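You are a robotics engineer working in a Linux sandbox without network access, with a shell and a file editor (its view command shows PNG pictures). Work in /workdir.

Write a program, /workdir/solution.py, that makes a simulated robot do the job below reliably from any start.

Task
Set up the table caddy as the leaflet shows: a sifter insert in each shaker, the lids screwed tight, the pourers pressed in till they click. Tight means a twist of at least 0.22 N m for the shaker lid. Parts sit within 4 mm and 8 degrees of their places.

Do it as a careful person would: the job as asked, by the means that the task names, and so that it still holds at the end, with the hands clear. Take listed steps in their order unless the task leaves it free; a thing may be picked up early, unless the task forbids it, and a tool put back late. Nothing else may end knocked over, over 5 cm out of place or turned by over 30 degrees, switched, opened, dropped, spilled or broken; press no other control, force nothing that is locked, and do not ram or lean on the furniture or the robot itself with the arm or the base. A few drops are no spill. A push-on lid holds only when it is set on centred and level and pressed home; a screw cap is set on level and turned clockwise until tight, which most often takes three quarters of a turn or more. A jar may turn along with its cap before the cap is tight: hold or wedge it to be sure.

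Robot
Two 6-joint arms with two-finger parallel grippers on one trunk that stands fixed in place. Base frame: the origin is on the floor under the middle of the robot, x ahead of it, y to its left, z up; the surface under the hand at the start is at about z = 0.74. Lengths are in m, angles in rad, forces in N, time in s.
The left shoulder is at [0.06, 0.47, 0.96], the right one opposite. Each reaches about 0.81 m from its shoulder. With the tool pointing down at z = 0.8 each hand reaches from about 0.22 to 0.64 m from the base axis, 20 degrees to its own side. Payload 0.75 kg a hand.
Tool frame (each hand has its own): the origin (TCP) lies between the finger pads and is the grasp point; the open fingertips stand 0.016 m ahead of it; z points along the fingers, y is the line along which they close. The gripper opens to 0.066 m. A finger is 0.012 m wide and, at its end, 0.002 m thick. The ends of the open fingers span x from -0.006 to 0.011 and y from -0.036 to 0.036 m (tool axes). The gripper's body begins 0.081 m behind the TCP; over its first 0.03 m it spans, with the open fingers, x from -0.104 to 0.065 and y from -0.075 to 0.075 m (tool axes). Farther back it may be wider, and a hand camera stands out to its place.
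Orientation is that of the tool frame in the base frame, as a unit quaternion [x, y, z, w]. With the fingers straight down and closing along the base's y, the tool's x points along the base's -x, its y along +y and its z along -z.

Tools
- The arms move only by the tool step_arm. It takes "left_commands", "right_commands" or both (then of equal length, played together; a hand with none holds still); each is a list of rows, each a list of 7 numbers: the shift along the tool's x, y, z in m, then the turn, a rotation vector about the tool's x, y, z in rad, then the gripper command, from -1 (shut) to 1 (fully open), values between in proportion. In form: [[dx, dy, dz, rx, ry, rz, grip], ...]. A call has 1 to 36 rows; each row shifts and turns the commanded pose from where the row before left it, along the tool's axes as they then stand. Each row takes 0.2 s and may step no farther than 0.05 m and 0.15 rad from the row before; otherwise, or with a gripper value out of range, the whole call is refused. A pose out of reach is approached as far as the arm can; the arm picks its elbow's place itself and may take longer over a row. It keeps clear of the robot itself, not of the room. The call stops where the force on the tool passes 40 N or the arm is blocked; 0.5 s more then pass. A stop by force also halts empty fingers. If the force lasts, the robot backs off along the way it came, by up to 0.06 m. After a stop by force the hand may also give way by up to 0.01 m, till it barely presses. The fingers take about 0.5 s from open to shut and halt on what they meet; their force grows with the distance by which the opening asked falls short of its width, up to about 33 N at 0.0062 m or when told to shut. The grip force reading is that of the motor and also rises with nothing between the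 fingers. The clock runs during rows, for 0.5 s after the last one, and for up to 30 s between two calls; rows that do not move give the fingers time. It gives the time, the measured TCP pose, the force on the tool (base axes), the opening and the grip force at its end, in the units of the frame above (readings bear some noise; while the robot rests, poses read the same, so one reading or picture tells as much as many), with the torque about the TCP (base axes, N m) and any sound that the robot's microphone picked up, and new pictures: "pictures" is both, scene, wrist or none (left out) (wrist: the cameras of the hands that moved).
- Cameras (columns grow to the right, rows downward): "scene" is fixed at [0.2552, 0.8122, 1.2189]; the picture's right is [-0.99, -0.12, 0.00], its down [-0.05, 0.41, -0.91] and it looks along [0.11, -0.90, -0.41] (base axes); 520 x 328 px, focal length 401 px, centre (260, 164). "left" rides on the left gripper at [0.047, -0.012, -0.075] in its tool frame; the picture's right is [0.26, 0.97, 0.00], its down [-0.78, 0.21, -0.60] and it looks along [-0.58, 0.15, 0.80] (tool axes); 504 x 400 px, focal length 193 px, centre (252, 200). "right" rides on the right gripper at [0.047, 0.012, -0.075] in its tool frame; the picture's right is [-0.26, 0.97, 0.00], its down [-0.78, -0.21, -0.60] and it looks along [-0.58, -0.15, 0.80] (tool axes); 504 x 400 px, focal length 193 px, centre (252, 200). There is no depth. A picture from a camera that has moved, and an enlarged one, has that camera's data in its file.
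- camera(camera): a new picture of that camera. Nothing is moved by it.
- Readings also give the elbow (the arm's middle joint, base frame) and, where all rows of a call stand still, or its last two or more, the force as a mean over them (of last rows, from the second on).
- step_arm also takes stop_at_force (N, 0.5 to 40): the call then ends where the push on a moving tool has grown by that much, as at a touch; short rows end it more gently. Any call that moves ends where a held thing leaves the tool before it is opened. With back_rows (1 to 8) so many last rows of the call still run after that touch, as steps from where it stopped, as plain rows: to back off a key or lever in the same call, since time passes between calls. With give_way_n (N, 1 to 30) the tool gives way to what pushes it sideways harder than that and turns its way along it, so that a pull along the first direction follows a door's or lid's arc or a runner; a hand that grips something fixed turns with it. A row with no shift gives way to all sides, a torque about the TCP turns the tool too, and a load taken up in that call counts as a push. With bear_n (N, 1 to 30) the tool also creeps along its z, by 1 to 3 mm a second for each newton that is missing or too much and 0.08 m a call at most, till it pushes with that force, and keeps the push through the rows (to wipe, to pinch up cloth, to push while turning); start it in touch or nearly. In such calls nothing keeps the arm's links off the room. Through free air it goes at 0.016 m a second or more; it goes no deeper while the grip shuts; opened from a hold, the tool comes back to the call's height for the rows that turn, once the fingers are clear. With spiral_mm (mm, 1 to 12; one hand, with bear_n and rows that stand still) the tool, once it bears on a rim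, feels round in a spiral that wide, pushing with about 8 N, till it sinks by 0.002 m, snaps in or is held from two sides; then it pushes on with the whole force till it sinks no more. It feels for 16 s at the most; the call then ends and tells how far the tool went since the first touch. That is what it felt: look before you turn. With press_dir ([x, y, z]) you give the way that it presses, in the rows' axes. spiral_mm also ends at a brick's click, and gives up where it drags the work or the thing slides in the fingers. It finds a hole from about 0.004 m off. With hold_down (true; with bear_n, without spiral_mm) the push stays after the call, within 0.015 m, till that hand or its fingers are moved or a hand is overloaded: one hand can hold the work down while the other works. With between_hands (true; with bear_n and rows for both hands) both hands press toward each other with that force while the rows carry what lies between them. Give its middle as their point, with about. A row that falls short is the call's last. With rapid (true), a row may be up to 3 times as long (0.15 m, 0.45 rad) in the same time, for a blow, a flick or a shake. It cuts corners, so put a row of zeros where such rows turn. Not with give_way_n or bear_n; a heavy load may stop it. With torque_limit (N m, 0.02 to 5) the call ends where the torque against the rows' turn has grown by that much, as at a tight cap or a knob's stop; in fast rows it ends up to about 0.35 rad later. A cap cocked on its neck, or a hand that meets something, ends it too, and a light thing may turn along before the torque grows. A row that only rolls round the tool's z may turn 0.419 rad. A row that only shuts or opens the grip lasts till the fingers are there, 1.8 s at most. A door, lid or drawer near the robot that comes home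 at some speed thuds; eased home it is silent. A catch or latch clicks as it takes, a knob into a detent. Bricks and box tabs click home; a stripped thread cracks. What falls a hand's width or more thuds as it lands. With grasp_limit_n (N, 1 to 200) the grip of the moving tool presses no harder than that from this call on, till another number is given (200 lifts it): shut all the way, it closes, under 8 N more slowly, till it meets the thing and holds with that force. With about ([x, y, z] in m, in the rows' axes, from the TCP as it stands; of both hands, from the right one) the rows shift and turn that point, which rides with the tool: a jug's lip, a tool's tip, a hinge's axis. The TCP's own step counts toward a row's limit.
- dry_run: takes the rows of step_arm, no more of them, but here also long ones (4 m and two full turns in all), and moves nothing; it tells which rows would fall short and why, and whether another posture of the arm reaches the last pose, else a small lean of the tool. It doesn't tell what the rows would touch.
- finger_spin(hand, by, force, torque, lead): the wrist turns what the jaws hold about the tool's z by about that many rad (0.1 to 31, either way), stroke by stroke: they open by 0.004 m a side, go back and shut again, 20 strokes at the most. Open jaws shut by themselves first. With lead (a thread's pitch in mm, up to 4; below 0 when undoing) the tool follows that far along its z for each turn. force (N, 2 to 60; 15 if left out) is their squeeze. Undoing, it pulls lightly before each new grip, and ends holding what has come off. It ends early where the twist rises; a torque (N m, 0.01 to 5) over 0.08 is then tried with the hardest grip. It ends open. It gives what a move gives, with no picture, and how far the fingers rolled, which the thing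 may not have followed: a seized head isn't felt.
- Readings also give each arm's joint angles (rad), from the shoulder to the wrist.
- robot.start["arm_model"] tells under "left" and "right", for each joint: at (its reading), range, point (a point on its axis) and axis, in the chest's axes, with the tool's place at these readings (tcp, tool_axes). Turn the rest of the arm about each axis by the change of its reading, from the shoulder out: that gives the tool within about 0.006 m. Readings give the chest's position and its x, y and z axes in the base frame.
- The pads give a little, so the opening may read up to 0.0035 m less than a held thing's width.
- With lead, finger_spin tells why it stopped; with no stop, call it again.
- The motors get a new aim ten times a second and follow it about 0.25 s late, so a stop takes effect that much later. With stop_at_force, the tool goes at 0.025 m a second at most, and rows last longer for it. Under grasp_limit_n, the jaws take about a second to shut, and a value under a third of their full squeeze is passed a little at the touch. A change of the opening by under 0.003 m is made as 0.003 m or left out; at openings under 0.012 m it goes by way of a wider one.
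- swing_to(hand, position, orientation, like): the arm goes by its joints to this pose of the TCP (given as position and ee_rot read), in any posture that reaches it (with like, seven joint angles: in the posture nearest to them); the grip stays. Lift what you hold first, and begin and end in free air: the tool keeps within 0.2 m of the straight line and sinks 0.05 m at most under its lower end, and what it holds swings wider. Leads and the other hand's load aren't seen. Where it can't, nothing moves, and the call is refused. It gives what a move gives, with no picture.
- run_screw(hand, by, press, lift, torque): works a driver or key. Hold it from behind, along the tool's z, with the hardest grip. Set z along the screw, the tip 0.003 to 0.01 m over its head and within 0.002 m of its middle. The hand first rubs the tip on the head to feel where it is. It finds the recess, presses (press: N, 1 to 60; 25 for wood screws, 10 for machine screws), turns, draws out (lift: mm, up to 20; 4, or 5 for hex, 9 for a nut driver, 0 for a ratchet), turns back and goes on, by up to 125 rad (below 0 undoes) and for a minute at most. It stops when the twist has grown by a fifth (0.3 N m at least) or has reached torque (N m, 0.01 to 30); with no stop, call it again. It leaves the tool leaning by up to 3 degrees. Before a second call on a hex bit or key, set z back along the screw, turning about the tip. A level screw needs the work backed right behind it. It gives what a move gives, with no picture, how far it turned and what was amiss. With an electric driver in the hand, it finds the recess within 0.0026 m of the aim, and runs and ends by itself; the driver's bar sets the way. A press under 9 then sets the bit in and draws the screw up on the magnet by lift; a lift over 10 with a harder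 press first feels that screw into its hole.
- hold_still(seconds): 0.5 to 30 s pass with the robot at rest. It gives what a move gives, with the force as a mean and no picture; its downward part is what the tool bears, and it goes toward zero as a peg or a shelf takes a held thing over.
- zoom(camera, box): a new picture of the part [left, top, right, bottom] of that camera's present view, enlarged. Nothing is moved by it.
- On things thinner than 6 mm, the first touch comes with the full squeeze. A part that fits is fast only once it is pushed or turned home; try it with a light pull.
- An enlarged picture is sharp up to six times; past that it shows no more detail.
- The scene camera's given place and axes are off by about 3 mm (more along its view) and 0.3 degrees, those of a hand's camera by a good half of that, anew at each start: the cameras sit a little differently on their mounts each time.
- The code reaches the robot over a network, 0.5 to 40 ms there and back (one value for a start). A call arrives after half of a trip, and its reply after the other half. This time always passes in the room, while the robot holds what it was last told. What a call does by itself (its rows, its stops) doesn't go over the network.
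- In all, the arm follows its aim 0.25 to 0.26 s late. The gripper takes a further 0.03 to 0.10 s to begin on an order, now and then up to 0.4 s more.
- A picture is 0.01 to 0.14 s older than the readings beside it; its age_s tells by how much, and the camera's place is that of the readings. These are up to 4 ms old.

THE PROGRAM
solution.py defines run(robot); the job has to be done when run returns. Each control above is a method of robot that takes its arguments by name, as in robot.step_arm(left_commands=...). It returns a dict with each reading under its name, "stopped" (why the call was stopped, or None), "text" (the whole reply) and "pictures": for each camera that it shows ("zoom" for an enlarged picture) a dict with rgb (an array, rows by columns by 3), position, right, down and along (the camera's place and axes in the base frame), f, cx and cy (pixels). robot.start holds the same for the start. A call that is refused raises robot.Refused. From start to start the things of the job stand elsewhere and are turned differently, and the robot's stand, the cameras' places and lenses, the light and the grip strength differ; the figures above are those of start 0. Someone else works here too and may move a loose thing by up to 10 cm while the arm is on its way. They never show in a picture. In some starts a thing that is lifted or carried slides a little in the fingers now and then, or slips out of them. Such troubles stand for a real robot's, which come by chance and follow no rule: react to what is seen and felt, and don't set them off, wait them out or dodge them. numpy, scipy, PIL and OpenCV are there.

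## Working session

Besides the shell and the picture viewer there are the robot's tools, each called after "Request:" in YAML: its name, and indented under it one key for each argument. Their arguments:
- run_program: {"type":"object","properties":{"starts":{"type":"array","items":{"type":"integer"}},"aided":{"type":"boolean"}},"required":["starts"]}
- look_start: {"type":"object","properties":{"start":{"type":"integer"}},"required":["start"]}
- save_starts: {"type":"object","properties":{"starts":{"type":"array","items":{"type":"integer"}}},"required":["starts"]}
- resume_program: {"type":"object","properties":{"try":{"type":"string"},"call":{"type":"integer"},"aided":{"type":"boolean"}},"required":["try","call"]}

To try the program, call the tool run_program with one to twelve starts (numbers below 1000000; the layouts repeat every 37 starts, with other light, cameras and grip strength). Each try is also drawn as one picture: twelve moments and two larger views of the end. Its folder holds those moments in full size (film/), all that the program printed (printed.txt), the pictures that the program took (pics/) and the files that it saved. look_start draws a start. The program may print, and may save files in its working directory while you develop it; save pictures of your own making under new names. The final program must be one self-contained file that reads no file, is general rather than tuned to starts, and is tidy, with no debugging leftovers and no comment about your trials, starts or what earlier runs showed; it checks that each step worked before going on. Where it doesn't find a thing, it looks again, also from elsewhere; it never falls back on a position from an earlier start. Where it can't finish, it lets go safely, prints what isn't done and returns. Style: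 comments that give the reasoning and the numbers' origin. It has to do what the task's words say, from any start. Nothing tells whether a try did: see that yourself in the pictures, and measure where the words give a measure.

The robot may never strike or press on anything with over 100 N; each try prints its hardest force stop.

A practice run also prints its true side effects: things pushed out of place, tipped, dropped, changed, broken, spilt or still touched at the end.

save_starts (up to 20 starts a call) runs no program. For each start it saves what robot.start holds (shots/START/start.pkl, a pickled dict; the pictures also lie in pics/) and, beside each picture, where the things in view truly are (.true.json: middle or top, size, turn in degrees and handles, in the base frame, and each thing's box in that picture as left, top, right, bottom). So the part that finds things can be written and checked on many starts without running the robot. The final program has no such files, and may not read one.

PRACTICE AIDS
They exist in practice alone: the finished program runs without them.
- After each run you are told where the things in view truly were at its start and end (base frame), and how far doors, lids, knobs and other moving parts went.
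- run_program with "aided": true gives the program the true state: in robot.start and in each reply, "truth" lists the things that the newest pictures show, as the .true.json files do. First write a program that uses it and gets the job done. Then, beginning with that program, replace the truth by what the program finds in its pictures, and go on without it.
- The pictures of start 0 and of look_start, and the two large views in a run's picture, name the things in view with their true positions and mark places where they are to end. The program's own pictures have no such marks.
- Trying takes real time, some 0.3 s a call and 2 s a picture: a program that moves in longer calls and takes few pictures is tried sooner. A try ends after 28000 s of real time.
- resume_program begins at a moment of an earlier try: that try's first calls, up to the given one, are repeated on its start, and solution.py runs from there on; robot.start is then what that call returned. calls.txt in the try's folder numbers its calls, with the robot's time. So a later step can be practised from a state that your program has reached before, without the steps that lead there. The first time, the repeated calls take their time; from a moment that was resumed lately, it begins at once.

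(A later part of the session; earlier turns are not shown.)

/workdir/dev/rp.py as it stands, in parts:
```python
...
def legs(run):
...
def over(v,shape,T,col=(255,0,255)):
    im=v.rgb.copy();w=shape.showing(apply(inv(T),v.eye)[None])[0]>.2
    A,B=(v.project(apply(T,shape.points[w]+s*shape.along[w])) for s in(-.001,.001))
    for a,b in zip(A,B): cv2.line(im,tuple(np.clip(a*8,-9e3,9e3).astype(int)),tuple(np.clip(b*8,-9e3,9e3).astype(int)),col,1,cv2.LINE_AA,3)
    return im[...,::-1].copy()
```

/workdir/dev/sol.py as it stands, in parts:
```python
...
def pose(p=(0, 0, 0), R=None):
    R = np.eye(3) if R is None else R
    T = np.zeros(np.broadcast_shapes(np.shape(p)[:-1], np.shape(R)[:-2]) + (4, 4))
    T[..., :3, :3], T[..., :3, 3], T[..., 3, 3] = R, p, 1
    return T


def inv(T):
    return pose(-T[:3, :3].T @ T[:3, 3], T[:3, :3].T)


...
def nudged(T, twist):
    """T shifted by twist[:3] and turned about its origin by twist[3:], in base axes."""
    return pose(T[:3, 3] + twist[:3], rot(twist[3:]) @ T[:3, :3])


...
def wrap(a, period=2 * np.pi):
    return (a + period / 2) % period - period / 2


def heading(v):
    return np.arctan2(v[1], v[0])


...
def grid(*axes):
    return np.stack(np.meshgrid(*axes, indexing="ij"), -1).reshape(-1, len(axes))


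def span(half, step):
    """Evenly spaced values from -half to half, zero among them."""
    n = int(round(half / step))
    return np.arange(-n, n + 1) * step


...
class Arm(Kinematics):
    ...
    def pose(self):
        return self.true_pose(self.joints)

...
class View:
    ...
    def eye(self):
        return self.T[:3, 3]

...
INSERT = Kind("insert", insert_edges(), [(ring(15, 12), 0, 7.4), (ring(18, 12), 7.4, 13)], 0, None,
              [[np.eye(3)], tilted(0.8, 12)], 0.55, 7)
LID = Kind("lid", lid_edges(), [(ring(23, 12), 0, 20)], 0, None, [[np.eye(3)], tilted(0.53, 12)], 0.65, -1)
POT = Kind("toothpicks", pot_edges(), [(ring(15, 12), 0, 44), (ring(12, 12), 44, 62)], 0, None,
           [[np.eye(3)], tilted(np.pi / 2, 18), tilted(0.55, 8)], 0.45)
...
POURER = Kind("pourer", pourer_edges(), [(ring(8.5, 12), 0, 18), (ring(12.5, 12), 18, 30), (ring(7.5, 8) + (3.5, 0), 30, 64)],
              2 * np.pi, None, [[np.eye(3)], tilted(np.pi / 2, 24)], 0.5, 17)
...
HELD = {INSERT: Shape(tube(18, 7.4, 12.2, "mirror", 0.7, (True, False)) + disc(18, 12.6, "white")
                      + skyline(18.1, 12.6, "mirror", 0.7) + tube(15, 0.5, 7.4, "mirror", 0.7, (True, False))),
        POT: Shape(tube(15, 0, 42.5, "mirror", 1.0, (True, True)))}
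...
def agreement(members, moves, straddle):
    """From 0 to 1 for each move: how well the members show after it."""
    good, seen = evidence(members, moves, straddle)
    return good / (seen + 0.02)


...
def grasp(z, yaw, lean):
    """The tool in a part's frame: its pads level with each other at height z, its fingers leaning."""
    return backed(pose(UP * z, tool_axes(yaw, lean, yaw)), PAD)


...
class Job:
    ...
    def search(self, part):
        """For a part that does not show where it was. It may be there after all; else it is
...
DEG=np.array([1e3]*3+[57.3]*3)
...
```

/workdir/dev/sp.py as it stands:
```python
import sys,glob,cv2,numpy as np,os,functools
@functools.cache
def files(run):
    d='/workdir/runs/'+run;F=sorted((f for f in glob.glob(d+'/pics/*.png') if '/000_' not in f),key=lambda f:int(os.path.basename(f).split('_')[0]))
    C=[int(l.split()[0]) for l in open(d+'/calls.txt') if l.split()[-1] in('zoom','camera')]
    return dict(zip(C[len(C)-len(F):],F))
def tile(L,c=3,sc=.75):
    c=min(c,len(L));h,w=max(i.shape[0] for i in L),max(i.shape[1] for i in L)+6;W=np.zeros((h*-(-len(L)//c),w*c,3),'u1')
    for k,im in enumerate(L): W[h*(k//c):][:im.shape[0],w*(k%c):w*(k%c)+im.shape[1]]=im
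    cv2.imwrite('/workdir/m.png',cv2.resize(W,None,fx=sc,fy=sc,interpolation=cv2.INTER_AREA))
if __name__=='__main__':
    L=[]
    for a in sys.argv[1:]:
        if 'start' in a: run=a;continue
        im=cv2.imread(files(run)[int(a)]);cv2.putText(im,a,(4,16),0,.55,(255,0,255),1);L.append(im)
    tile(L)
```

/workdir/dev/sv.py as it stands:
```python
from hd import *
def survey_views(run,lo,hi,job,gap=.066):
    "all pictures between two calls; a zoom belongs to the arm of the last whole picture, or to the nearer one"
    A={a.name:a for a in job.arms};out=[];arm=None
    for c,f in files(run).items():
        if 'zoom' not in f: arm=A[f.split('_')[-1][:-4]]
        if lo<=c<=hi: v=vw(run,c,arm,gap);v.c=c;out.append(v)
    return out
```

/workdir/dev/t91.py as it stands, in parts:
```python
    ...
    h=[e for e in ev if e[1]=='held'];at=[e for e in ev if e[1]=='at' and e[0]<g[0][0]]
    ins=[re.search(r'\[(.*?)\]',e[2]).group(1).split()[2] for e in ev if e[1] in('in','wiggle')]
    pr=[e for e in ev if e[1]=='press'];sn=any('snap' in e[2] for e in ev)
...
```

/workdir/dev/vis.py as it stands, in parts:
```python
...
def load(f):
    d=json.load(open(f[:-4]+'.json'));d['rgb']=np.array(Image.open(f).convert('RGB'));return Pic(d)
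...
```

```bash
cd /workdir/dev; cat t80.py; cd ..; p(){ echo "== $1"; awk -v a=$2 -v b=$3 '$1+0>=a && $1+0<=b' runs/049_start$1/log.txt | grep -v " way \|ck cpu" | cut -c1-190; }; p 171 925 975; p 171 1165 1200; p 175 1495 1566; p 182 895 1030
```

```text
from sv import *
import sol_old,time
R=[]
for d in sorted(glob.glob('/workdir/runs/04[237]_*'))[int(sys.argv[1])::2]:
    run=os.path.basename(d);job=ck(run,200)
    for leg in legs(run):
        K=leg['kind'];hold=None
        for i,(c,_,l) in enumerate([e for e in leg['ev'] if e[1]=='held']):
            if K not in BOTTLES: continue
            arm=[a for a in job.arms if a.name==leg['arm']][0];gap=float(l.split()[-1]);v=vw(run,c,arm,gap)
            if gap<.001: continue
            if hold is None:
                hs=[grasp(leg['z'],y,leg['lean']) for y in (np.arange(4)*np.pi/8 if leg['w']<.04 else [np.pi/4*(leg['w']>.05)])]
                hold=max(hs,key=lambda H:agreement([(K.shape,v.tool@inv(H),v)],pose(grid(span(.004,.002),span(.004,.002),span(.004,.002))),.002).max())
            f=Fake(v,K,hold,gap,leg['w']);t=time.time();m,H=locate_held(f,v)
            ch=between(inv(H)@hold@np.eye(4),np.eye(4));ch=between(hold,H)*DEG
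            R.append((run[-3:],c,i,K.name,leg['w'],leg['z'],leg['lean'],round(m,2),l.split()[3],ch.round().astype(int).tolist(),round(time.time()-t,1),hold,H))
            if m>.7*K.sure: hold=H
pickle.dump(R,open('t80_%s.pkl'%sys.argv[1],'wb'))
== 171
926 1134  stroke 2.354 2.354 False False 0.0442 0.4848 [-0.1 -0.5 -0.7 -0.1 0.2 -0.0] 0.16
930 1146  stroke 2.356 4.71 False False 0.0442 3.074 [1.7 -1.5 0.7 0.1 0.0 0.0] 0.11
934 1158  stroke 2.357 7.067 False False 0.0442 2.86 [1.6 -1.6 -0.1 -0.1 0.2 -0.0] 0.11
938 1170  stroke 2.358 9.425 False False 0.0442 2.389 [1.3 -1.3 -0.1 -0.1 0.1 -0.0] 0.1
942 1182  stroke 2.355 11.78 False False 0.0442 1.436 [1.3 -1.1 0.3 -0.2 0.1 0.0] 0.08
946 1192 !! step_arm stopped in row 9 (right hand): the torque grew by the amount asked; the commanded pose is now the measured one None
946 1192  stroke 1.01 12.79 False True 0.0439 0.9646 [-0.3 -0.5 -0.3 0.0 -0.4 0.0] 0.02
950 1201  stroke 0.3276 13.12 True False 0.0439 1.02 [-0.4 0.2 1.7 0.1 -1.3 0.0] 0.61
951 1202 TEXT step_arm right hand out of reach, approached as far as the arm can: row 1 (row 1: the arm can't take that pose from this posture; short by 0.0 m and 0.07 rad)
951 1202 TROUBLE out of reach
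955 1206 twist right 2.094 -1
959 1210 caddy 0.738 [0.0 0.0 0.4 -0.0 -0.1 -0.1]
963 1216 !! step_arm stopped in row 3 (right hand): the torque grew by the amount asked; the commanded pose is now the measured one None
963 1216  stroke 0.0145 13.13 False True 0.0444 1.51 [1.6 -1.5 -2.0 -0.2 -0.2 0.0] -0.03
965 1217 ADRIFT [2.0 1.7 9.4 0.4 -0.4 0.3] [0.5 7.7 17.7 -1.5 -15.0 5.8]
968 1221 !! step_arm stopped in row 4 (right hand): the torque grew by the amount asked; the commanded pose is now the measured one None
968 1221  stroke 0.03019 13.16 True True 0.0444 1.214 [2.5 -0.5 6.6 0.3 -0.6 -0.0] -0.02
971 1224 TIGHT 13.16 2
973 1225 caddy 0.7295 [-0.4 0.3 0.2 -0.1 -0.2 -0.0]
975 1226 SEATED lid salt 0.7584 [0.9 -0.3 -0.3 1.0 0.4 -0.0]
975 1226 LEG toothpicks right 0.58 0.03 0.035 0.15 [0.341 -0.204 0.786] toothpicks [0.544 -0.121 0.762]
== 171
1165 1439  in [3.9 1.6 -18.6] [3.3, -2.0, 3.3]
1171 1444 caddy 0.6704 [0.3 -0.8 1.7 -0.2 0.1 0.1]
1173 1445 SEATED olive oil olive oil 0.7024 [-0.8 -0.6 3.7 -0.2 -2.3 -0.7]
1173 1445 LEG chilli oil left 2.097 0.0244 0.113 0.6 [0.370 -0.100 0.816] chilli oil [0.552 0.018 0.762]
1177 1450 confirm chilli oil 0.7585 [1.3 -3.6 -2.8 -0.0 -0.0 0.7]
1180 1453 confirm chilli oil 0.7717 [-0.1 -0.1 0.1 -0.0 -0.0 -0.2]
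1182 1455 at [-1.3 1.7 -0.9 -0.5 -0.0 0.3]
1184 1457 grip 0.0236 0.0244 [1.5 -2.0 0.9 -0.5 -0.5 0.0]
1187 1460 !! step_arm stopped in row 3 (left hand): the force on the tool passed its limit at 40 N (the readings are from after the stop); the commanded pose is now the measured one None
1187 1460 TROUBLE stopped in row 3 (left hand): the force on the tool passed its limit at 40 N (the readings are from after the stop); the commanded pose is now the measured one
1193 1464 held 0.8287 [0.2 1.0 -1.3 -0.1 0.3 -0.0] 0.0236
1195 1467 down [-1.5 -0.5 -0.5 -0.1 0.5 0.0]
== 175
1495 1947 votes -1.719 [-2.1 -0.1 0.9] 0.7475
1495 1947 POINT olive oil 0.5888 0.0973 left
1495 1947 LEG pourer right 1.803 0.0242 0.024 0.6 [0.434 -0.419 0.790] chilli oil [0.568 -0.034 0.866]
1500 1952 votes -53.29 [-54.9] 0.5016
1500 1952 confirm pourer 0.656 [-2.5 -1.2 -0.2 -0.0 -0.0 -0.8]
1500 1952 TROUBLE the pourer needs another grasp
1500 1952 LEG pourer right 2.725 0.0242 0.024 0.6 [0.435 -0.349 0.790] chilli oil [0.568 -0.034 0.866]
1505 1961 votes 5.157 [3.7] 0.7144
1505 1961 confirm pourer 0.6139 [-0.7 -0.6 -0.2 -0.0 0.0 2.0]
1508 1963 votes 3.438 [1.6 2.0] 0.8171
1508 1963 confirm pourer 0.6403 [-0.0 0.1 -0.1 -0.0 -0.0 1.1]
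1510 1966 at [0.6 -1.4 -1.1 0.1 -0.0 -0.0]
1512 1968 grip 0.0208 0.0242 [1.0 -0.5 1.0 0.0 -0.2 -0.1]
1518 1975 held 0.4967 [1.5 0.7 -0.8 -0.4 0.0 -0.2] 0.0233
1520 1976 caddy 0.6126 [-1.7 0.3 0.9 0.5 -0.5 0.6]
1521 1977 ADRIFT [-1.6 1.2 8.1 0.5 -0.5 0.3] [-2.1 15.1 -5.1 -3.9 0.6 4.3]
1523 1979  dip [-0.5 0.0 -3.4 -0.2 -0.0 0.2] -1.103
1525 1980  up [-0.7 -1.0 -7.4]
1526 1981  in [-0.7 -1.3 -15.1] [5.2, 4.5, 4.0]
1527 1982  in [-0.1 -1.1 -15.2] [2.5, 1.2, 4.4]
1528 1983  press 4 [-0.1 0.2 2.1 0.1 -0.3 0.2] None
1529 1984 !! step_arm None snap
1529 1984  press 10 [0.3 0.7 1.0 0.4 -0.4 -0.0] snap
1530 1984  press 16 [0.4 0.4 1.0 0.6 -0.5 -0.1] None
1547 2014 votes 5.157 [2.8 1.8 3.4] 0.8218
1547 2014 POINT chilli oil 0.6926 -2.795 right
1547 2014 LEG pourer right 2.391 0.0242 0.024 -0.45 [0.432 -0.420 0.790] vinegar [0.568 -0.103 0.866]
1551 2020 votes -5.157 [-4.9] 0.4819
1551 2020 confirm pourer 0.7569 [0.4 1.0 0.3 -0.0 0.0 1.3]
1554 2022 votes -1.719 [1.1 1.5] 0.5889
1554 2022 confirm pourer 0.78 [-0.2 -0.4 -0.0 -0.0 -0.0 1.6]
1556 2025 at [0.1 1.3 -0.3 0.1 0.3 -0.3]
1558 2027 grip 0.0154 0.0242 [-1.1 -0.9 -0.9 -0.4 -0.1 -0.0]
1564 2037 held 0.6719 [-3.0 -0.8 -1.5 1.0 -4.8 -0.5] 0.0233
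1566 2038 caddy 0.5132 [-2.1 -0.7 2.3 -0.3 -0.2 -0.5]
== 182
895 1140  up [3.9 -0.3 0.6]
896 1141  in [4.8 -0.7 -2.1] [-12.6, -9.9, 8.5]
897 1143  wiggle [6.0 -0.6 -2.6]
901 1147 held 0.596 [-0.4 0.2 -0.1 0.0 0.0 -0.0] 0.0283
903 1148 caddy 0.5523 [-0.5 -0.1 -0.5 0.3 0.2 -0.1]
905 1150  dip [2.1 0.8 6.6 0.3 -0.5 -0.3] 2.681
907 1154  up [4.4 0.2 4.1]
908 1155  in [6.4 -0.6 0.6] [-13.2, -9.2, 9.6]
909 1157  wiggle [8.0 -0.9 0.1]
913 1161 held 0.5571 [-1.9 0.2 2.9 -0.1 -4.2 -0.0] 0.0283
915 1162 caddy 0.5623 [0.1 0.4 -0.1 0.2 0.1 0.0]
917 1164  dip [0.2 -0.1 2.4 0.4 0.2 0.0] 1.962
918 1166 TROUBLE out of reach
925 1176 held 0.6401 [-5.0 -0.3 -5.7 0.0 -8.9 0.0] 0.0283
927 1177 caddy 0.6675 [0.5 -0.1 1.0 0.0 0.1 0.1]
929 1181 down [-5.7 9.1 11.7 0.5 -0.6 0.8]
929 1181 TROUBLE the toothpicks has landed on a pocket's rim
938 1196 held 0.5904 [-0.9 -0.3 -0.5 0.0 -0.1 0.0] 0.0286
940 1198 down [-0.9 -0.9 -0.7 0.1 0.2 -0.3]
946 1203 confirm toothpicks 0.4429 [7.6 0.0 0.0 -0.0 -0.0 0.0]
946 1203 LEG toothpicks right 0.5974 0.03 0.035 -0 [0.563 -0.218 0.785] toothpicks [0.497 -0.124 0.762]
950 1208 confirm toothpicks 0.3428 [-2.3 9.6 -0.0 0.0 0.0 0.0]
953 1210 confirm toothpicks 0.3627 [-3.1 -0.1 -0.5 -0.0 0.0 -0.0]
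955 1213 at [0.6 0.8 0.4 -0.1 -0.1 0.1]
957 1215 grip 0 0.03 [-1.0 0.6 -1.5 0.0 0.2 -0.1]
957 1215 TROUBLE the fingers missed the toothpicks
985 1244 still toothpicks 0.1707
985 1244 faint toothpicks 1.421 [0.580 -0.225 0.769]
997 1264 REFOUND toothpicks [0.580 -0.225 0.769] [0.022 -0.016 -0.016] 4.983e-07
997 1264 LEG toothpicks right 3.855 0.03 0.035 0.9 [0.580 -0.225 0.769] None [0.547 -0.317 0.754]
1002 1274 confirm toothpicks 0.541 [-0.6 -0.3 -0.1 0.0 0.0 -0.4]
1002 1274 TROUBLE the toothpicks needs another grasp
1002 1274 LEG toothpicks right 5.08 0.03 0.035 -0.9 [0.579 -0.225 0.769] None [0.547 -0.317 0.754]
1007 1291 confirm toothpicks 0.415 [0.6 0.1 0.3 0.0 -0.0 -0.4]
1010 1294 confirm toothpicks 0.4486 [-0.3 2.0 -0.6 0.0 0.0 1.4]
1012 1296 at [0.6 -0.2 0.4 -0.1 0.0 -0.1]
1014 1298 grip 0.0283 0.03 [0.9 0.4 -1.1 0.0 0.0 -0.1]
1020 1314 held 0.4815 [-0.0 -0.9 -0.7 0.0 -0.3 0.0] 0.0283
1022 1316 down [-0.1 -0.5 -0.6 -0.0 0.2 0.1]
1028 1321 confirm toothpicks 0.509 [0.9 0.3 0.1 0.0 0.0 0.0]
1028 1321 LEG toothpicks right 0.335 0.03 0.035 -0 [0.548 -0.317 0.785] toothpicks [0.497 -0.124 0.762]
```

```bash
cd /workdir; p(){ echo "== $1"; awk -v a=$2 -v b=$3 '$1+0>=a && $1+0<=b' runs/049_start$1/log.txt | grep -v " way \|ck cpu" | cut -c1-190; }; p 182 860 896; p 182 1028 1065; p 171 1184 1235; cd dev; python3 sp.py 049_start175 1500 1551 1554 049_start182 877 889 901 913 925 946
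```

```text
== 182
860 1099 SEATED lid salt 0.8082 [0.4 0.0 -0.1 0.2 1.1 0.0]
860 1099 LEG toothpicks right 0.3441 0.03 0.035 -0 [0.467 -0.219 0.791] toothpicks [0.498 -0.124 0.762]
864 1105 confirm toothpicks 0.2887 [1.2 -0.9 -0.8 0.0 0.0 -0.0]
867 1108 confirm toothpicks 0.3351 [-1.5 0.8 -0.3 0.0 0.0 -0.0]
869 1110 at [0.3 0.5 0.1 -0.2 0.1 0.2]
871 1112 grip 0.0286 0.03 [-0.3 0.5 -0.3 -0.2 -0.1 -0.1]
877 1119 held 0.501 [-9.2 -0.3 -0.4 0.1 -5.0 0.0] 0.0286
879 1120 caddy 0.666 [-0.4 -0.0 -0.1 0.1 0.2 0.0]
881 1122  dip [0.4 1.0 3.9 0.5 -0.1 0.0] 3.043
883 1126  up [2.1 -0.1 0.4]
884 1127  in [5.3 -0.3 -2.2] [-12.3, -9.7, 8.3]
885 1129  wiggle [6.4 -0.2 -2.6]
889 1133 held 0.5859 [-7.5 0.1 -4.3 -0.1 -9.6 -0.0] 0.0286
891 1134 caddy 0.6202 [-0.5 0.1 -0.6 0.2 0.4 -0.0]
893 1136  dip [2.1 1.9 5.0 0.6 -0.7 -0.2] 3.983
895 1140  up [3.9 -0.3 0.6]
896 1141  in [4.8 -0.7 -2.1] [-12.6, -9.9, 8.5]
== 182
1028 1321 confirm toothpicks 0.509 [0.9 0.3 0.1 0.0 0.0 0.0]
1028 1321 LEG toothpicks right 0.335 0.03 0.035 -0 [0.548 -0.317 0.785] toothpicks [0.497 -0.124 0.762]
1033 1331 confirm toothpicks 0.5195 [0.6 -0.1 -0.3 0.0 0.0 0.0]
1036 1333 confirm toothpicks 0.5114 [0.0 0.0 0.4 0.0 0.0 0.0]
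1038 1335 at [0.2 0.1 0.1 -0.2 -0.2 -0.1]
1040 1338 grip 0.0286 0.03 [-0.4 -0.3 -1.6 -0.0 0.3 0.1]
1046 1346 held 0.1905 [-0.3 -1.1 -1.2 0.2 0.5 0.0] 0.0286
1048 1347 caddy 0.6527 [0.5 -0.3 -0.3 0.0 0.1 0.1]
1050 1350  dip [-0.8 1.5 0.5 0.2 0.1 -0.1] 3.226
1052 1353  up [-0.8 0.2 -5.8]
1053 1354  in [0.4 0.9 -10.9] [-8.7, -7.7, 2.5]
1054 1355  in [0.3 0.3 -19.9] [-3.0, -2.9, 3.9]
1060 1360 caddy 0.7173 [0.0 0.4 0.0 0.1 -0.0 0.0]
1062 1361 SEATED toothpicks toothpicks 0.5896 [-0.2 0.6 3.5 -0.3 -0.3 0.0]
1062 1361 LEG card right 0.1371 0.002 0.075 0.3 [0.457 -0.351 0.809] card [0.543 -0.124 0.762]
== 171
1184 1457 grip 0.0236 0.0244 [1.5 -2.0 0.9 -0.5 -0.5 0.0]
1187 1460 !! step_arm stopped in row 3 (left hand): the force on the tool passed its limit at 40 N (the readings are from after the stop); the commanded pose is now the measured one None
1187 1460 TROUBLE stopped in row 3 (left hand): the force on the tool passed its limit at 40 N (the readings are from after the stop); the commanded pose is now the measured one
1193 1464 held 0.8287 [0.2 1.0 -1.3 -0.1 0.3 -0.0] 0.0236
1195 1467 down [-1.5 -0.5 -0.5 -0.1 0.5 0.0]
1201 1472 confirm chilli oil 0.7135 [-1.1 -1.3 -1.3 -0.0 -0.0 -0.7]
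1201 1472 LEG chilli oil left 1.83 0.0244 0.113 0.6 [0.383 -0.048 0.814] chilli oil [0.552 0.018 0.762]
1205 1475 confirm chilli oil 0.7134 [0.0 0.1 -0.1 -0.0 -0.0 0.2]
1208 1477 confirm chilli oil 0.7304 [0.1 0.1 0.1 -0.0 -0.0 -0.1]
1210 1479 at [-1.4 0.7 -0.6 -0.2 -0.3 0.0]
1212 1481 grip 0.0236 0.0244 [0.6 -2.9 1.5 -0.2 0.0 0.3]
1219 1494 held 0.9132 [1.2 -0.0 -0.7 0.3 0.1 0.3] 0.0234
1221 1496 caddy 0.7177 [1.5 0.3 0.6 0.7 0.1 0.1]
1223 1498  dip [-0.1 -0.2 -1.8 0.2 0.0 0.0] -1.8
1225 1501  up [-0.9 1.3 -7.0]
1226 1502  in [-1.2 1.6 -15.2] [-2.7, 4.9, 1.2]
1227 1503  in [0.2 -0.2 -20.4] [2.9, -2.9, 5.2]
1233 1508 caddy 0.6886 [0.4 0.2 0.8 0.3 -0.2 -0.4]
1235 1509 SEATED chilli oil chilli oil 0.8551 [2.0 -0.0 -1.7 0.7 0.3 0.7]
1235 1509 LEG pourer right 4.7 0.0242 0.024 0.3 [0.426 -0.227 0.790] None [0.389 -0.040 0.754]
```

View /workdir/m.png

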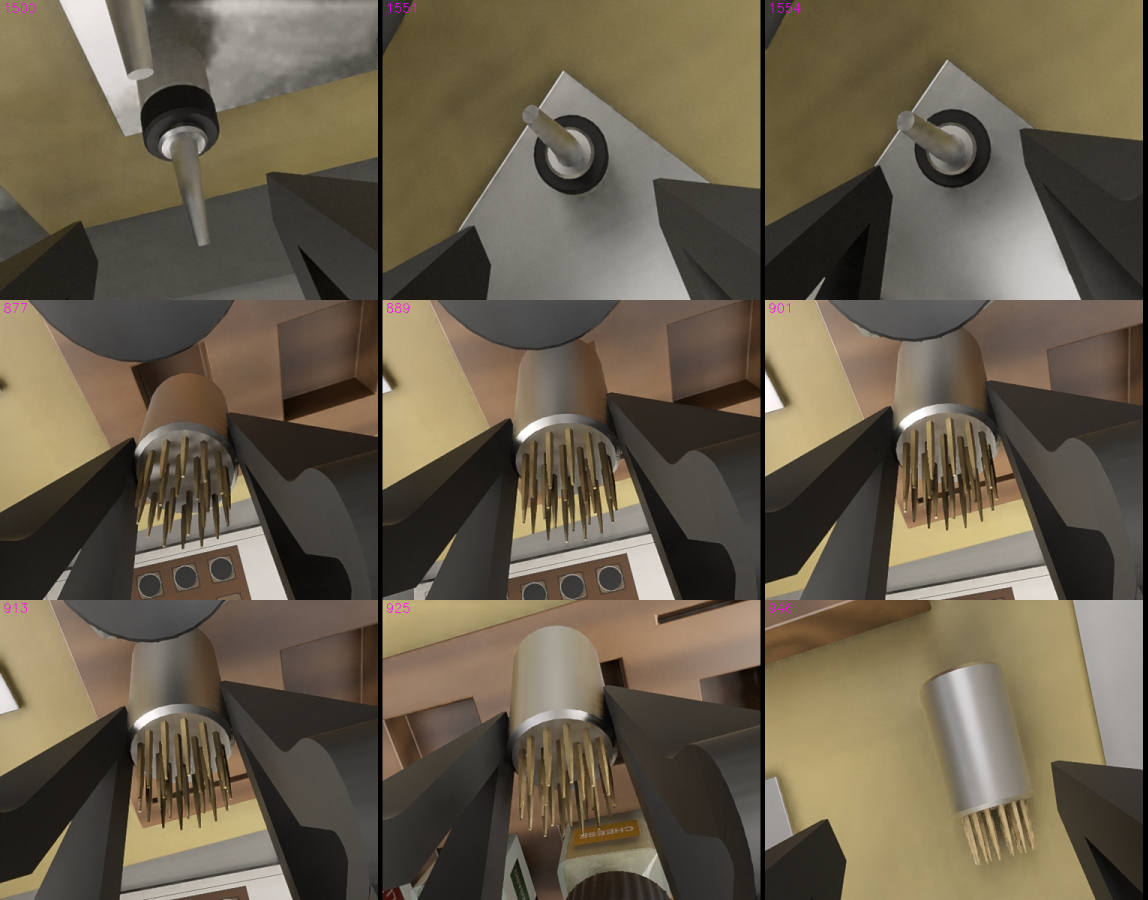

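```bash
cd /workdir/dev; grep -n "class Fake" -A12 sv.py; cat > t92.py <<'EOF'
from sv import *
R=[]
for d in sorted(glob.glob('/workdir/runs/04[2379]_*')):
    run=os.path.basename(d);job=None
    for leg in legs(run):
        K=leg['kind']
        if K not in (POURER,POT,INSERT,LID): continue
        H=[e for e in leg['ev'] if e[1]=='held']
        if not H: continue
        job=ck(run,leg['c']+1);c,_,l=H[0]
        arm=[a for a in job.arms if a.name==leg['arm']][0];gap=float(l.split()[-1])
        if gap<.005: continue
        v=vw(run,c,arm,gap)
        at=[e for e in leg['ev'] if e[1]=='at' and e[0]<c][-1];miss=np.array(re.search(r'\[(.*?)\]',at[2]).group(1).split(),float)/DEG
        hs=[grasp(leg['z'],y,leg['lean']) for y in (np.arange(24)*np.pi/12 if K is POURER else [0])]
        if K is POURER:
            hc=min(hs,key=lambda H:abs(wrap(heading((v.tool@inv(H))[:,0])-heading(job.world.caddy[:,0]))))
            if not any('press' in e[2] for e in leg['ev']): hc=max(hs,key=lambda H:agreement([(K.shape,v.tool@inv(H),v)],pose(grid(span(.002,.002),span(.002,.002),span(.002,.002))),.002).max())
        else: hc=hs[0]
        hold=hc@nudged(np.eye(4),miss*[1,0,1,0,1,0])
        dip=[e[2] for e in leg['ev'] if e[1]=='dip']
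        R.append(dict(run=run,c=c,kind=K.name,arm=leg['arm'],gap=gap,w=leg['w'],hold=hold,lean=leg['lean'],n=len(H),line=l,dip=dip[:1],seat=leg['seat']))
pickle.dump(R,open('held.pkl','wb'));print(len(R))
EOF
time python3 t92.py; python3 - <<'EOF'
import pickle,re,numpy as np
R=pickle.load(open('/workdir/dev/held.pkl','rb'))
for r in R:
    if r['kind']=='toothpicks': print(r['run'][1:3],r['run'][9:],r['c'],r['lean'],r['n'],(r['seat'] or '')[:5],' '.join(r['line'].split()[3:10]),' '.join(r['dip'][0].split()[3:6]) if r['dip'] else '')
EOF
```

```text
660
42 135 1160 0.15 1 tooth 0.1644 [-0.2 0.4 -0.3 -0.1 0.2 0.0] [0.4 -0.7 -0.4
42 136 903 0.3 1 tooth 0.286 [0.7 -0.1 -0.5 -0.1 0.3 0.0] [-0.5 0.7 0.3
42 137 789 -0.0 1 tooth 0.1594 [-0.8 0.1 2.1 -0.1 1.1 -0.0] [0.2 0.1 -0.2
42 138 1414 1.95 1 None 0.7508 [3.4 -0.3 3.1 0.1 -6.7 0.4] 
42 138 1442 -0.75 1 None 0.5821 [0.9 -0.3 0.8 0.1 0.3 0.1] 
42 138 1517 1.05 1 None 0.7157 [1.7 -0.4 -0.4 -0.0 0.0 -0.1] 
42 138 1542 0.3 4 tooth 0.3424 [0.8 0.3 -4.5 -0.4 3.6 0.1] [0.9 -0.7 1.5
42 138 1608 0.15 1 tooth 0.3976 [0.8 -0.4 -0.7 -0.4 4.7 0.1] [0.0 0.2 0.6
42 139 925 2.1 2 None 0.7122 [4.7 -0.5 -0.9 -0.0 -3.6 0.0] 
42 139 953 0.75 1 None 0.767 [3.6 1.9 -5.8 -0.3 4.1 0.3] 
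42 139 977 0.15 1 tooth 0.2407 [0.4 -0.3 -0.8 -0.4 0.5 0.1] [0.2 -0.7 0.7
42 140 818 0.45 1 tooth 0.4063 [-0.0 0.7 0.1 0.2 0.3 -0.1] [0.6 -1.3 -0.2
42 141 832 -0.15 1 tooth 0.3059 [0.2 -0.1 0.0 0.2 0.3 0.0] [-1.1 1.1 -1.3
42 142 847 0.15 1 tooth 0.4618 [0.5 -1.1 -0.7 0.0 0.6 -0.0] [-1.9 -1.1 -3.7
42 143 744 0.15 1 tooth 0.134 [1.4 0.2 -0.7 -0.4 1.1 0.0] [0.4 -0.3 -1.6
42 144 913 -0.15 2 tooth 0.5216 [-3.0 0.2 -4.5 0.1 -1.2 0.0] [0.9 -0.0 2.2
42 145 867 -0.0 1 tooth 0.18 [1.2 -0.1 -0.3 -0.2 0.8 -0.0] [-0.2 -0.4 -0.7
42 146 783 1.65 1 None 0.7247 [-1.0 0.3 -1.2 -0.0 -0.5 -0.1] 
42 146 810 0.9 1 tooth 0.5282 [-0.0 0.1 -1.8 -0.1 0.6 0.0] [0.7 0.8 0.6
43 147 864 -0.0 1 tooth 0.2685 [1.9 -1.2 -0.5 0.0 0.5 -0.0] [-0.5 1.7 1.1
43 148 789 0.45 1 tooth 0.5013 [1.2 -0.2 -0.5 -0.2 0.5 0.1] [0.6 -0.1 -0.6
43 149 750 0.15 1 tooth 0.4437 [2.3 1.9 -0.2 -0.9 0.8 0.1] [-0.0 -0.6 1.0
43 150 809 0.3 1 None 0.3059 [0.3 0.2 -0.7 0.0 0.6 0.0] 
43 150 835 0.6 1 tooth 0.3691 [-1.1 0.0 -1.1 -0.1 0.3 0.1] [2.2 -1.8 2.8
43 151 972 0.15 1 tooth 0.2164 [-0.5 0.8 -0.1 0.1 -0.2 -0.0] [-1.1 -1.6 -3.1
43 152 784 0.15 1 tooth 0.1391 [1.6 0.5 -0.1 -0.2 0.5 0.0] [-0.7 -0.1 0.1
43 153 929 0.3 1 tooth 0.5278 [-0.6 0.1 -0.8 -0.4 0.3 0.1] [0.0 -0.5 -0.5
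43 154 844 0.6 1 tooth 0.4662 [1.3 -0.0 -0.7 0.0 0.6 0.0] [2.1 3.0 4.0
43 155 1003 0.15 1 None 0.1579 [-1.0 0.4 -1.3 -0.2 0.4 0.1] 
43 155 1029 0.75 3 tooth 0.4865 [2.6 0.4 -1.4 -0.0 0.5 0.1] [1.2 -1.5 4.4
43 156 999 -1.65 1 None 0.6837 [-0.4 0.7 -1.9 0.0 -0.5 -0.5] 
43 156 1023 0.9 1 tooth 0.6415 [1.6 1.1 -2.6 0.0 0.7 -0.0] [0.8 0.7 0.8
43 157 849 0.3 1 tooth 0.4276 [0.9 -1.2 -1.0 -0.2 0.7 0.1] [0.5 0.3 -0.5
43 158 895 0.15 1 tooth 0.2271 [-0.1 -0.6 -0.3 -0.0 0.2 -0.0] [-0.7 -0.1 -1.1
47 159 889 -1.5 1 None 0.6062 [0.4 -0.3 -0.5 -0.0 -0.3 -0.1] 
47 159 914 -0.75 1 tooth 0.2393 [-0.2 -0.1 -0.2 0.1 -0.5 0.1] [1.0 0.1 0.8
47 160 1195 0.3 1 tooth 0.3731 [1.6 0.5 -1.0 -0.3 0.9 0.1] [-1.5 0.6 -0.2
47 161 914 0.15 1 tooth 0.1754 [0.4 0.0 -1.2 -0.0 0.6 0.0] [-1.1 0.2 -2.2
47 163 792 0.15 1 tooth 0.2218 [1.3 0.6 -0.3 -0.1 0.5 -0.0] [-0.7 -2.3 -1.5
47 164 910 0.45 1 tooth 0.4493 [0.7 0.1 -1.3 -0.1 0.7 0.1] [-1.0 -0.6 -2.0
47 165 984 0.45 1 tooth 0.4099 [0.9 -0.3 -0.8 -0.2 0.5 0.1] [-1.6 0.6 0.2
47 166 965 0.15 1 tooth 0.4161 [-0.3 0.1 -0.8 -0.2 0.4 0.0] [0.7 -0.9 0.7
47 167 804 0.15 1 tooth 0.3444 [0.7 0.2 -2.6 -0.4 4.7 0.1] [-0.2 -0.4 -0.1
47 168 946 2.1 1 None 0.6312 [-1.1 0.1 0.8 0.0 0.2 -0.0] 
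47 168 973 0.75 1 tooth 0.5422 [-0.8 -0.0 -2.5 0.0 0.8 -0.0] [0.2 0.5 -0.2
47 169 1077 0.15 1 tooth 0.2684 [-0.4 0.7 -3.5 -0.2 3.8 0.0] [-0.3 0.1 -0.1
47 170 1040 0.6 1 tooth 0.5165 [0.7 -0.5 -1.8 0.1 0.8 -0.1] [1.7 2.0 2.9
49 171 993 0.15 1 tooth 0.3261 [-0.3 0.0 -6.0 -0.1 1.7 0.0] [1.2 -0.6 3.6
49 172 853 0.15 1 tooth 0.2434 [0.6 -1.2 -0.2 0.1 0.2 -0.0] [0.2 1.2 0.3
49 173 925 0.3 1 tooth 0.2567 [-0.5 0.7 -0.4 -0.2 0.5 0.0] [0.8 -0.8 0.2
49 174 880 -0.0 1 tooth 0.2802 [-7.5 -0.3 0.4 -0.2 -4.5 0.0] [-1.2 0.2 -1.2
49 175 1045 -2.1 1 None 0.7302 [1.5 -0.2 0.5 0.0 -0.0 -0.0] 
49 175 1153 0.15 1 tooth 0.2179 [1.1 -0.7 -1.8 0.0 1.0 0.0] [0.6 -0.9 -0.5
49 176 924 2.1 1 None 0.7267 [-0.3 -0.7 -0.7 -0.0 -5.4 0.0] 
49 176 951 0.9 1 None 0.7709 [1.4 0.1 -4.0 0.2 1.0 -0.3] 
49 176 979 0.15 1 tooth 0.3282 [0.7 -1.1 -0.4 0.2 6.1 -0.0] [-0.6 -0.9 -0.2
49 177 858 0.45 1 tooth 0.4352 [0.1 -0.1 -0.7 0.2 0.5 -0.1] [-0.3 -0.6 0.5
49 178 897 -0.0 1 tooth 0.1515 [1.5 0.6 -0.2 -0.1 0.8 -0.0] [-1.1 0.4 -0.5
49 179 989 0.15 1 tooth 0.4631 [0.6 -0.6 -0.7 -0.2 0.7 0.0] [0.2 -1.1 0.3
49 180 924 0.15 1 tooth 0.3036 [0.7 0.2 -4.1 -0.0 3.5 -0.0] [-1.4 -1.6 -1.5
49 181 936 0.15 1 tooth 0.3234 [0.9 1.7 -3.8 -0.2 2.6 0.0] [-0.1 0.2 1.3
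49 182 877 -0.0 6 tooth 0.501 [-9.2 -0.3 -0.4 0.1 -5.0 0.0] [0.4 1.0 3.9
49 182 1020 -0.9 1 None 0.4815 [-0.0 -0.9 -0.7 0.0 -0.3 0.0] 
49 182 1046 -0.0 1 tooth 0.1905 [-0.3 -1.1 -1.2 0.2 0.5 0.0] [-0.8 1.5 0.5
real	0m18.969s
user	0m8.315s
sys	0m0.844s
```

```bash
cd /workdir/dev; cat sv.py | head -30; cat > t93.py <<'EOF'
from sv import *
R=[r for r in pickle.load(open('held.pkl','rb')) if r['kind']=='toothpicks']
L=[]
for key in ['49_182_877','49_174_880','49_178_897','49_171_993','49_181_936','43_152_784','47_169_1077','43_155_1029','42_144_913','49_177_858','47_170_1040','49_180_924']:
    a,b,c=key.split('_');r=next(r for r in R if r['run']==f'0{a}_start{b}' and r['c']==int(c))
    job=ck(r['run'],r['c']);arm=[x for x in job.arms if x.name==r['arm']][0];v=vw(r['run'],r['c'],arm,r['gap'])
    T=v.tool@inv(r['hold']);im=over(v,HELD[POT],T);cv2.putText(im,key,(4,16),0,.55,(255,0,255),1);L.append(im[:,70:-70])
tile(L,4,.85)
EOF
python3 t93.py
```

```text
from hd import *
def survey_views(run,lo,hi,job,gap=.066):
    "all pictures between two calls; a zoom belongs to the arm of the last whole picture, or to the nearer one"
    A={a.name:a for a in job.arms};out=[];arm=None
    for c,f in files(run).items():
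        if 'zoom' not in f: arm=A[f.split('_')[-1][:-4]]
        if lo<=c<=hi: v=vw(run,c,arm,gap);v.c=c;out.append(v)
    return out
```

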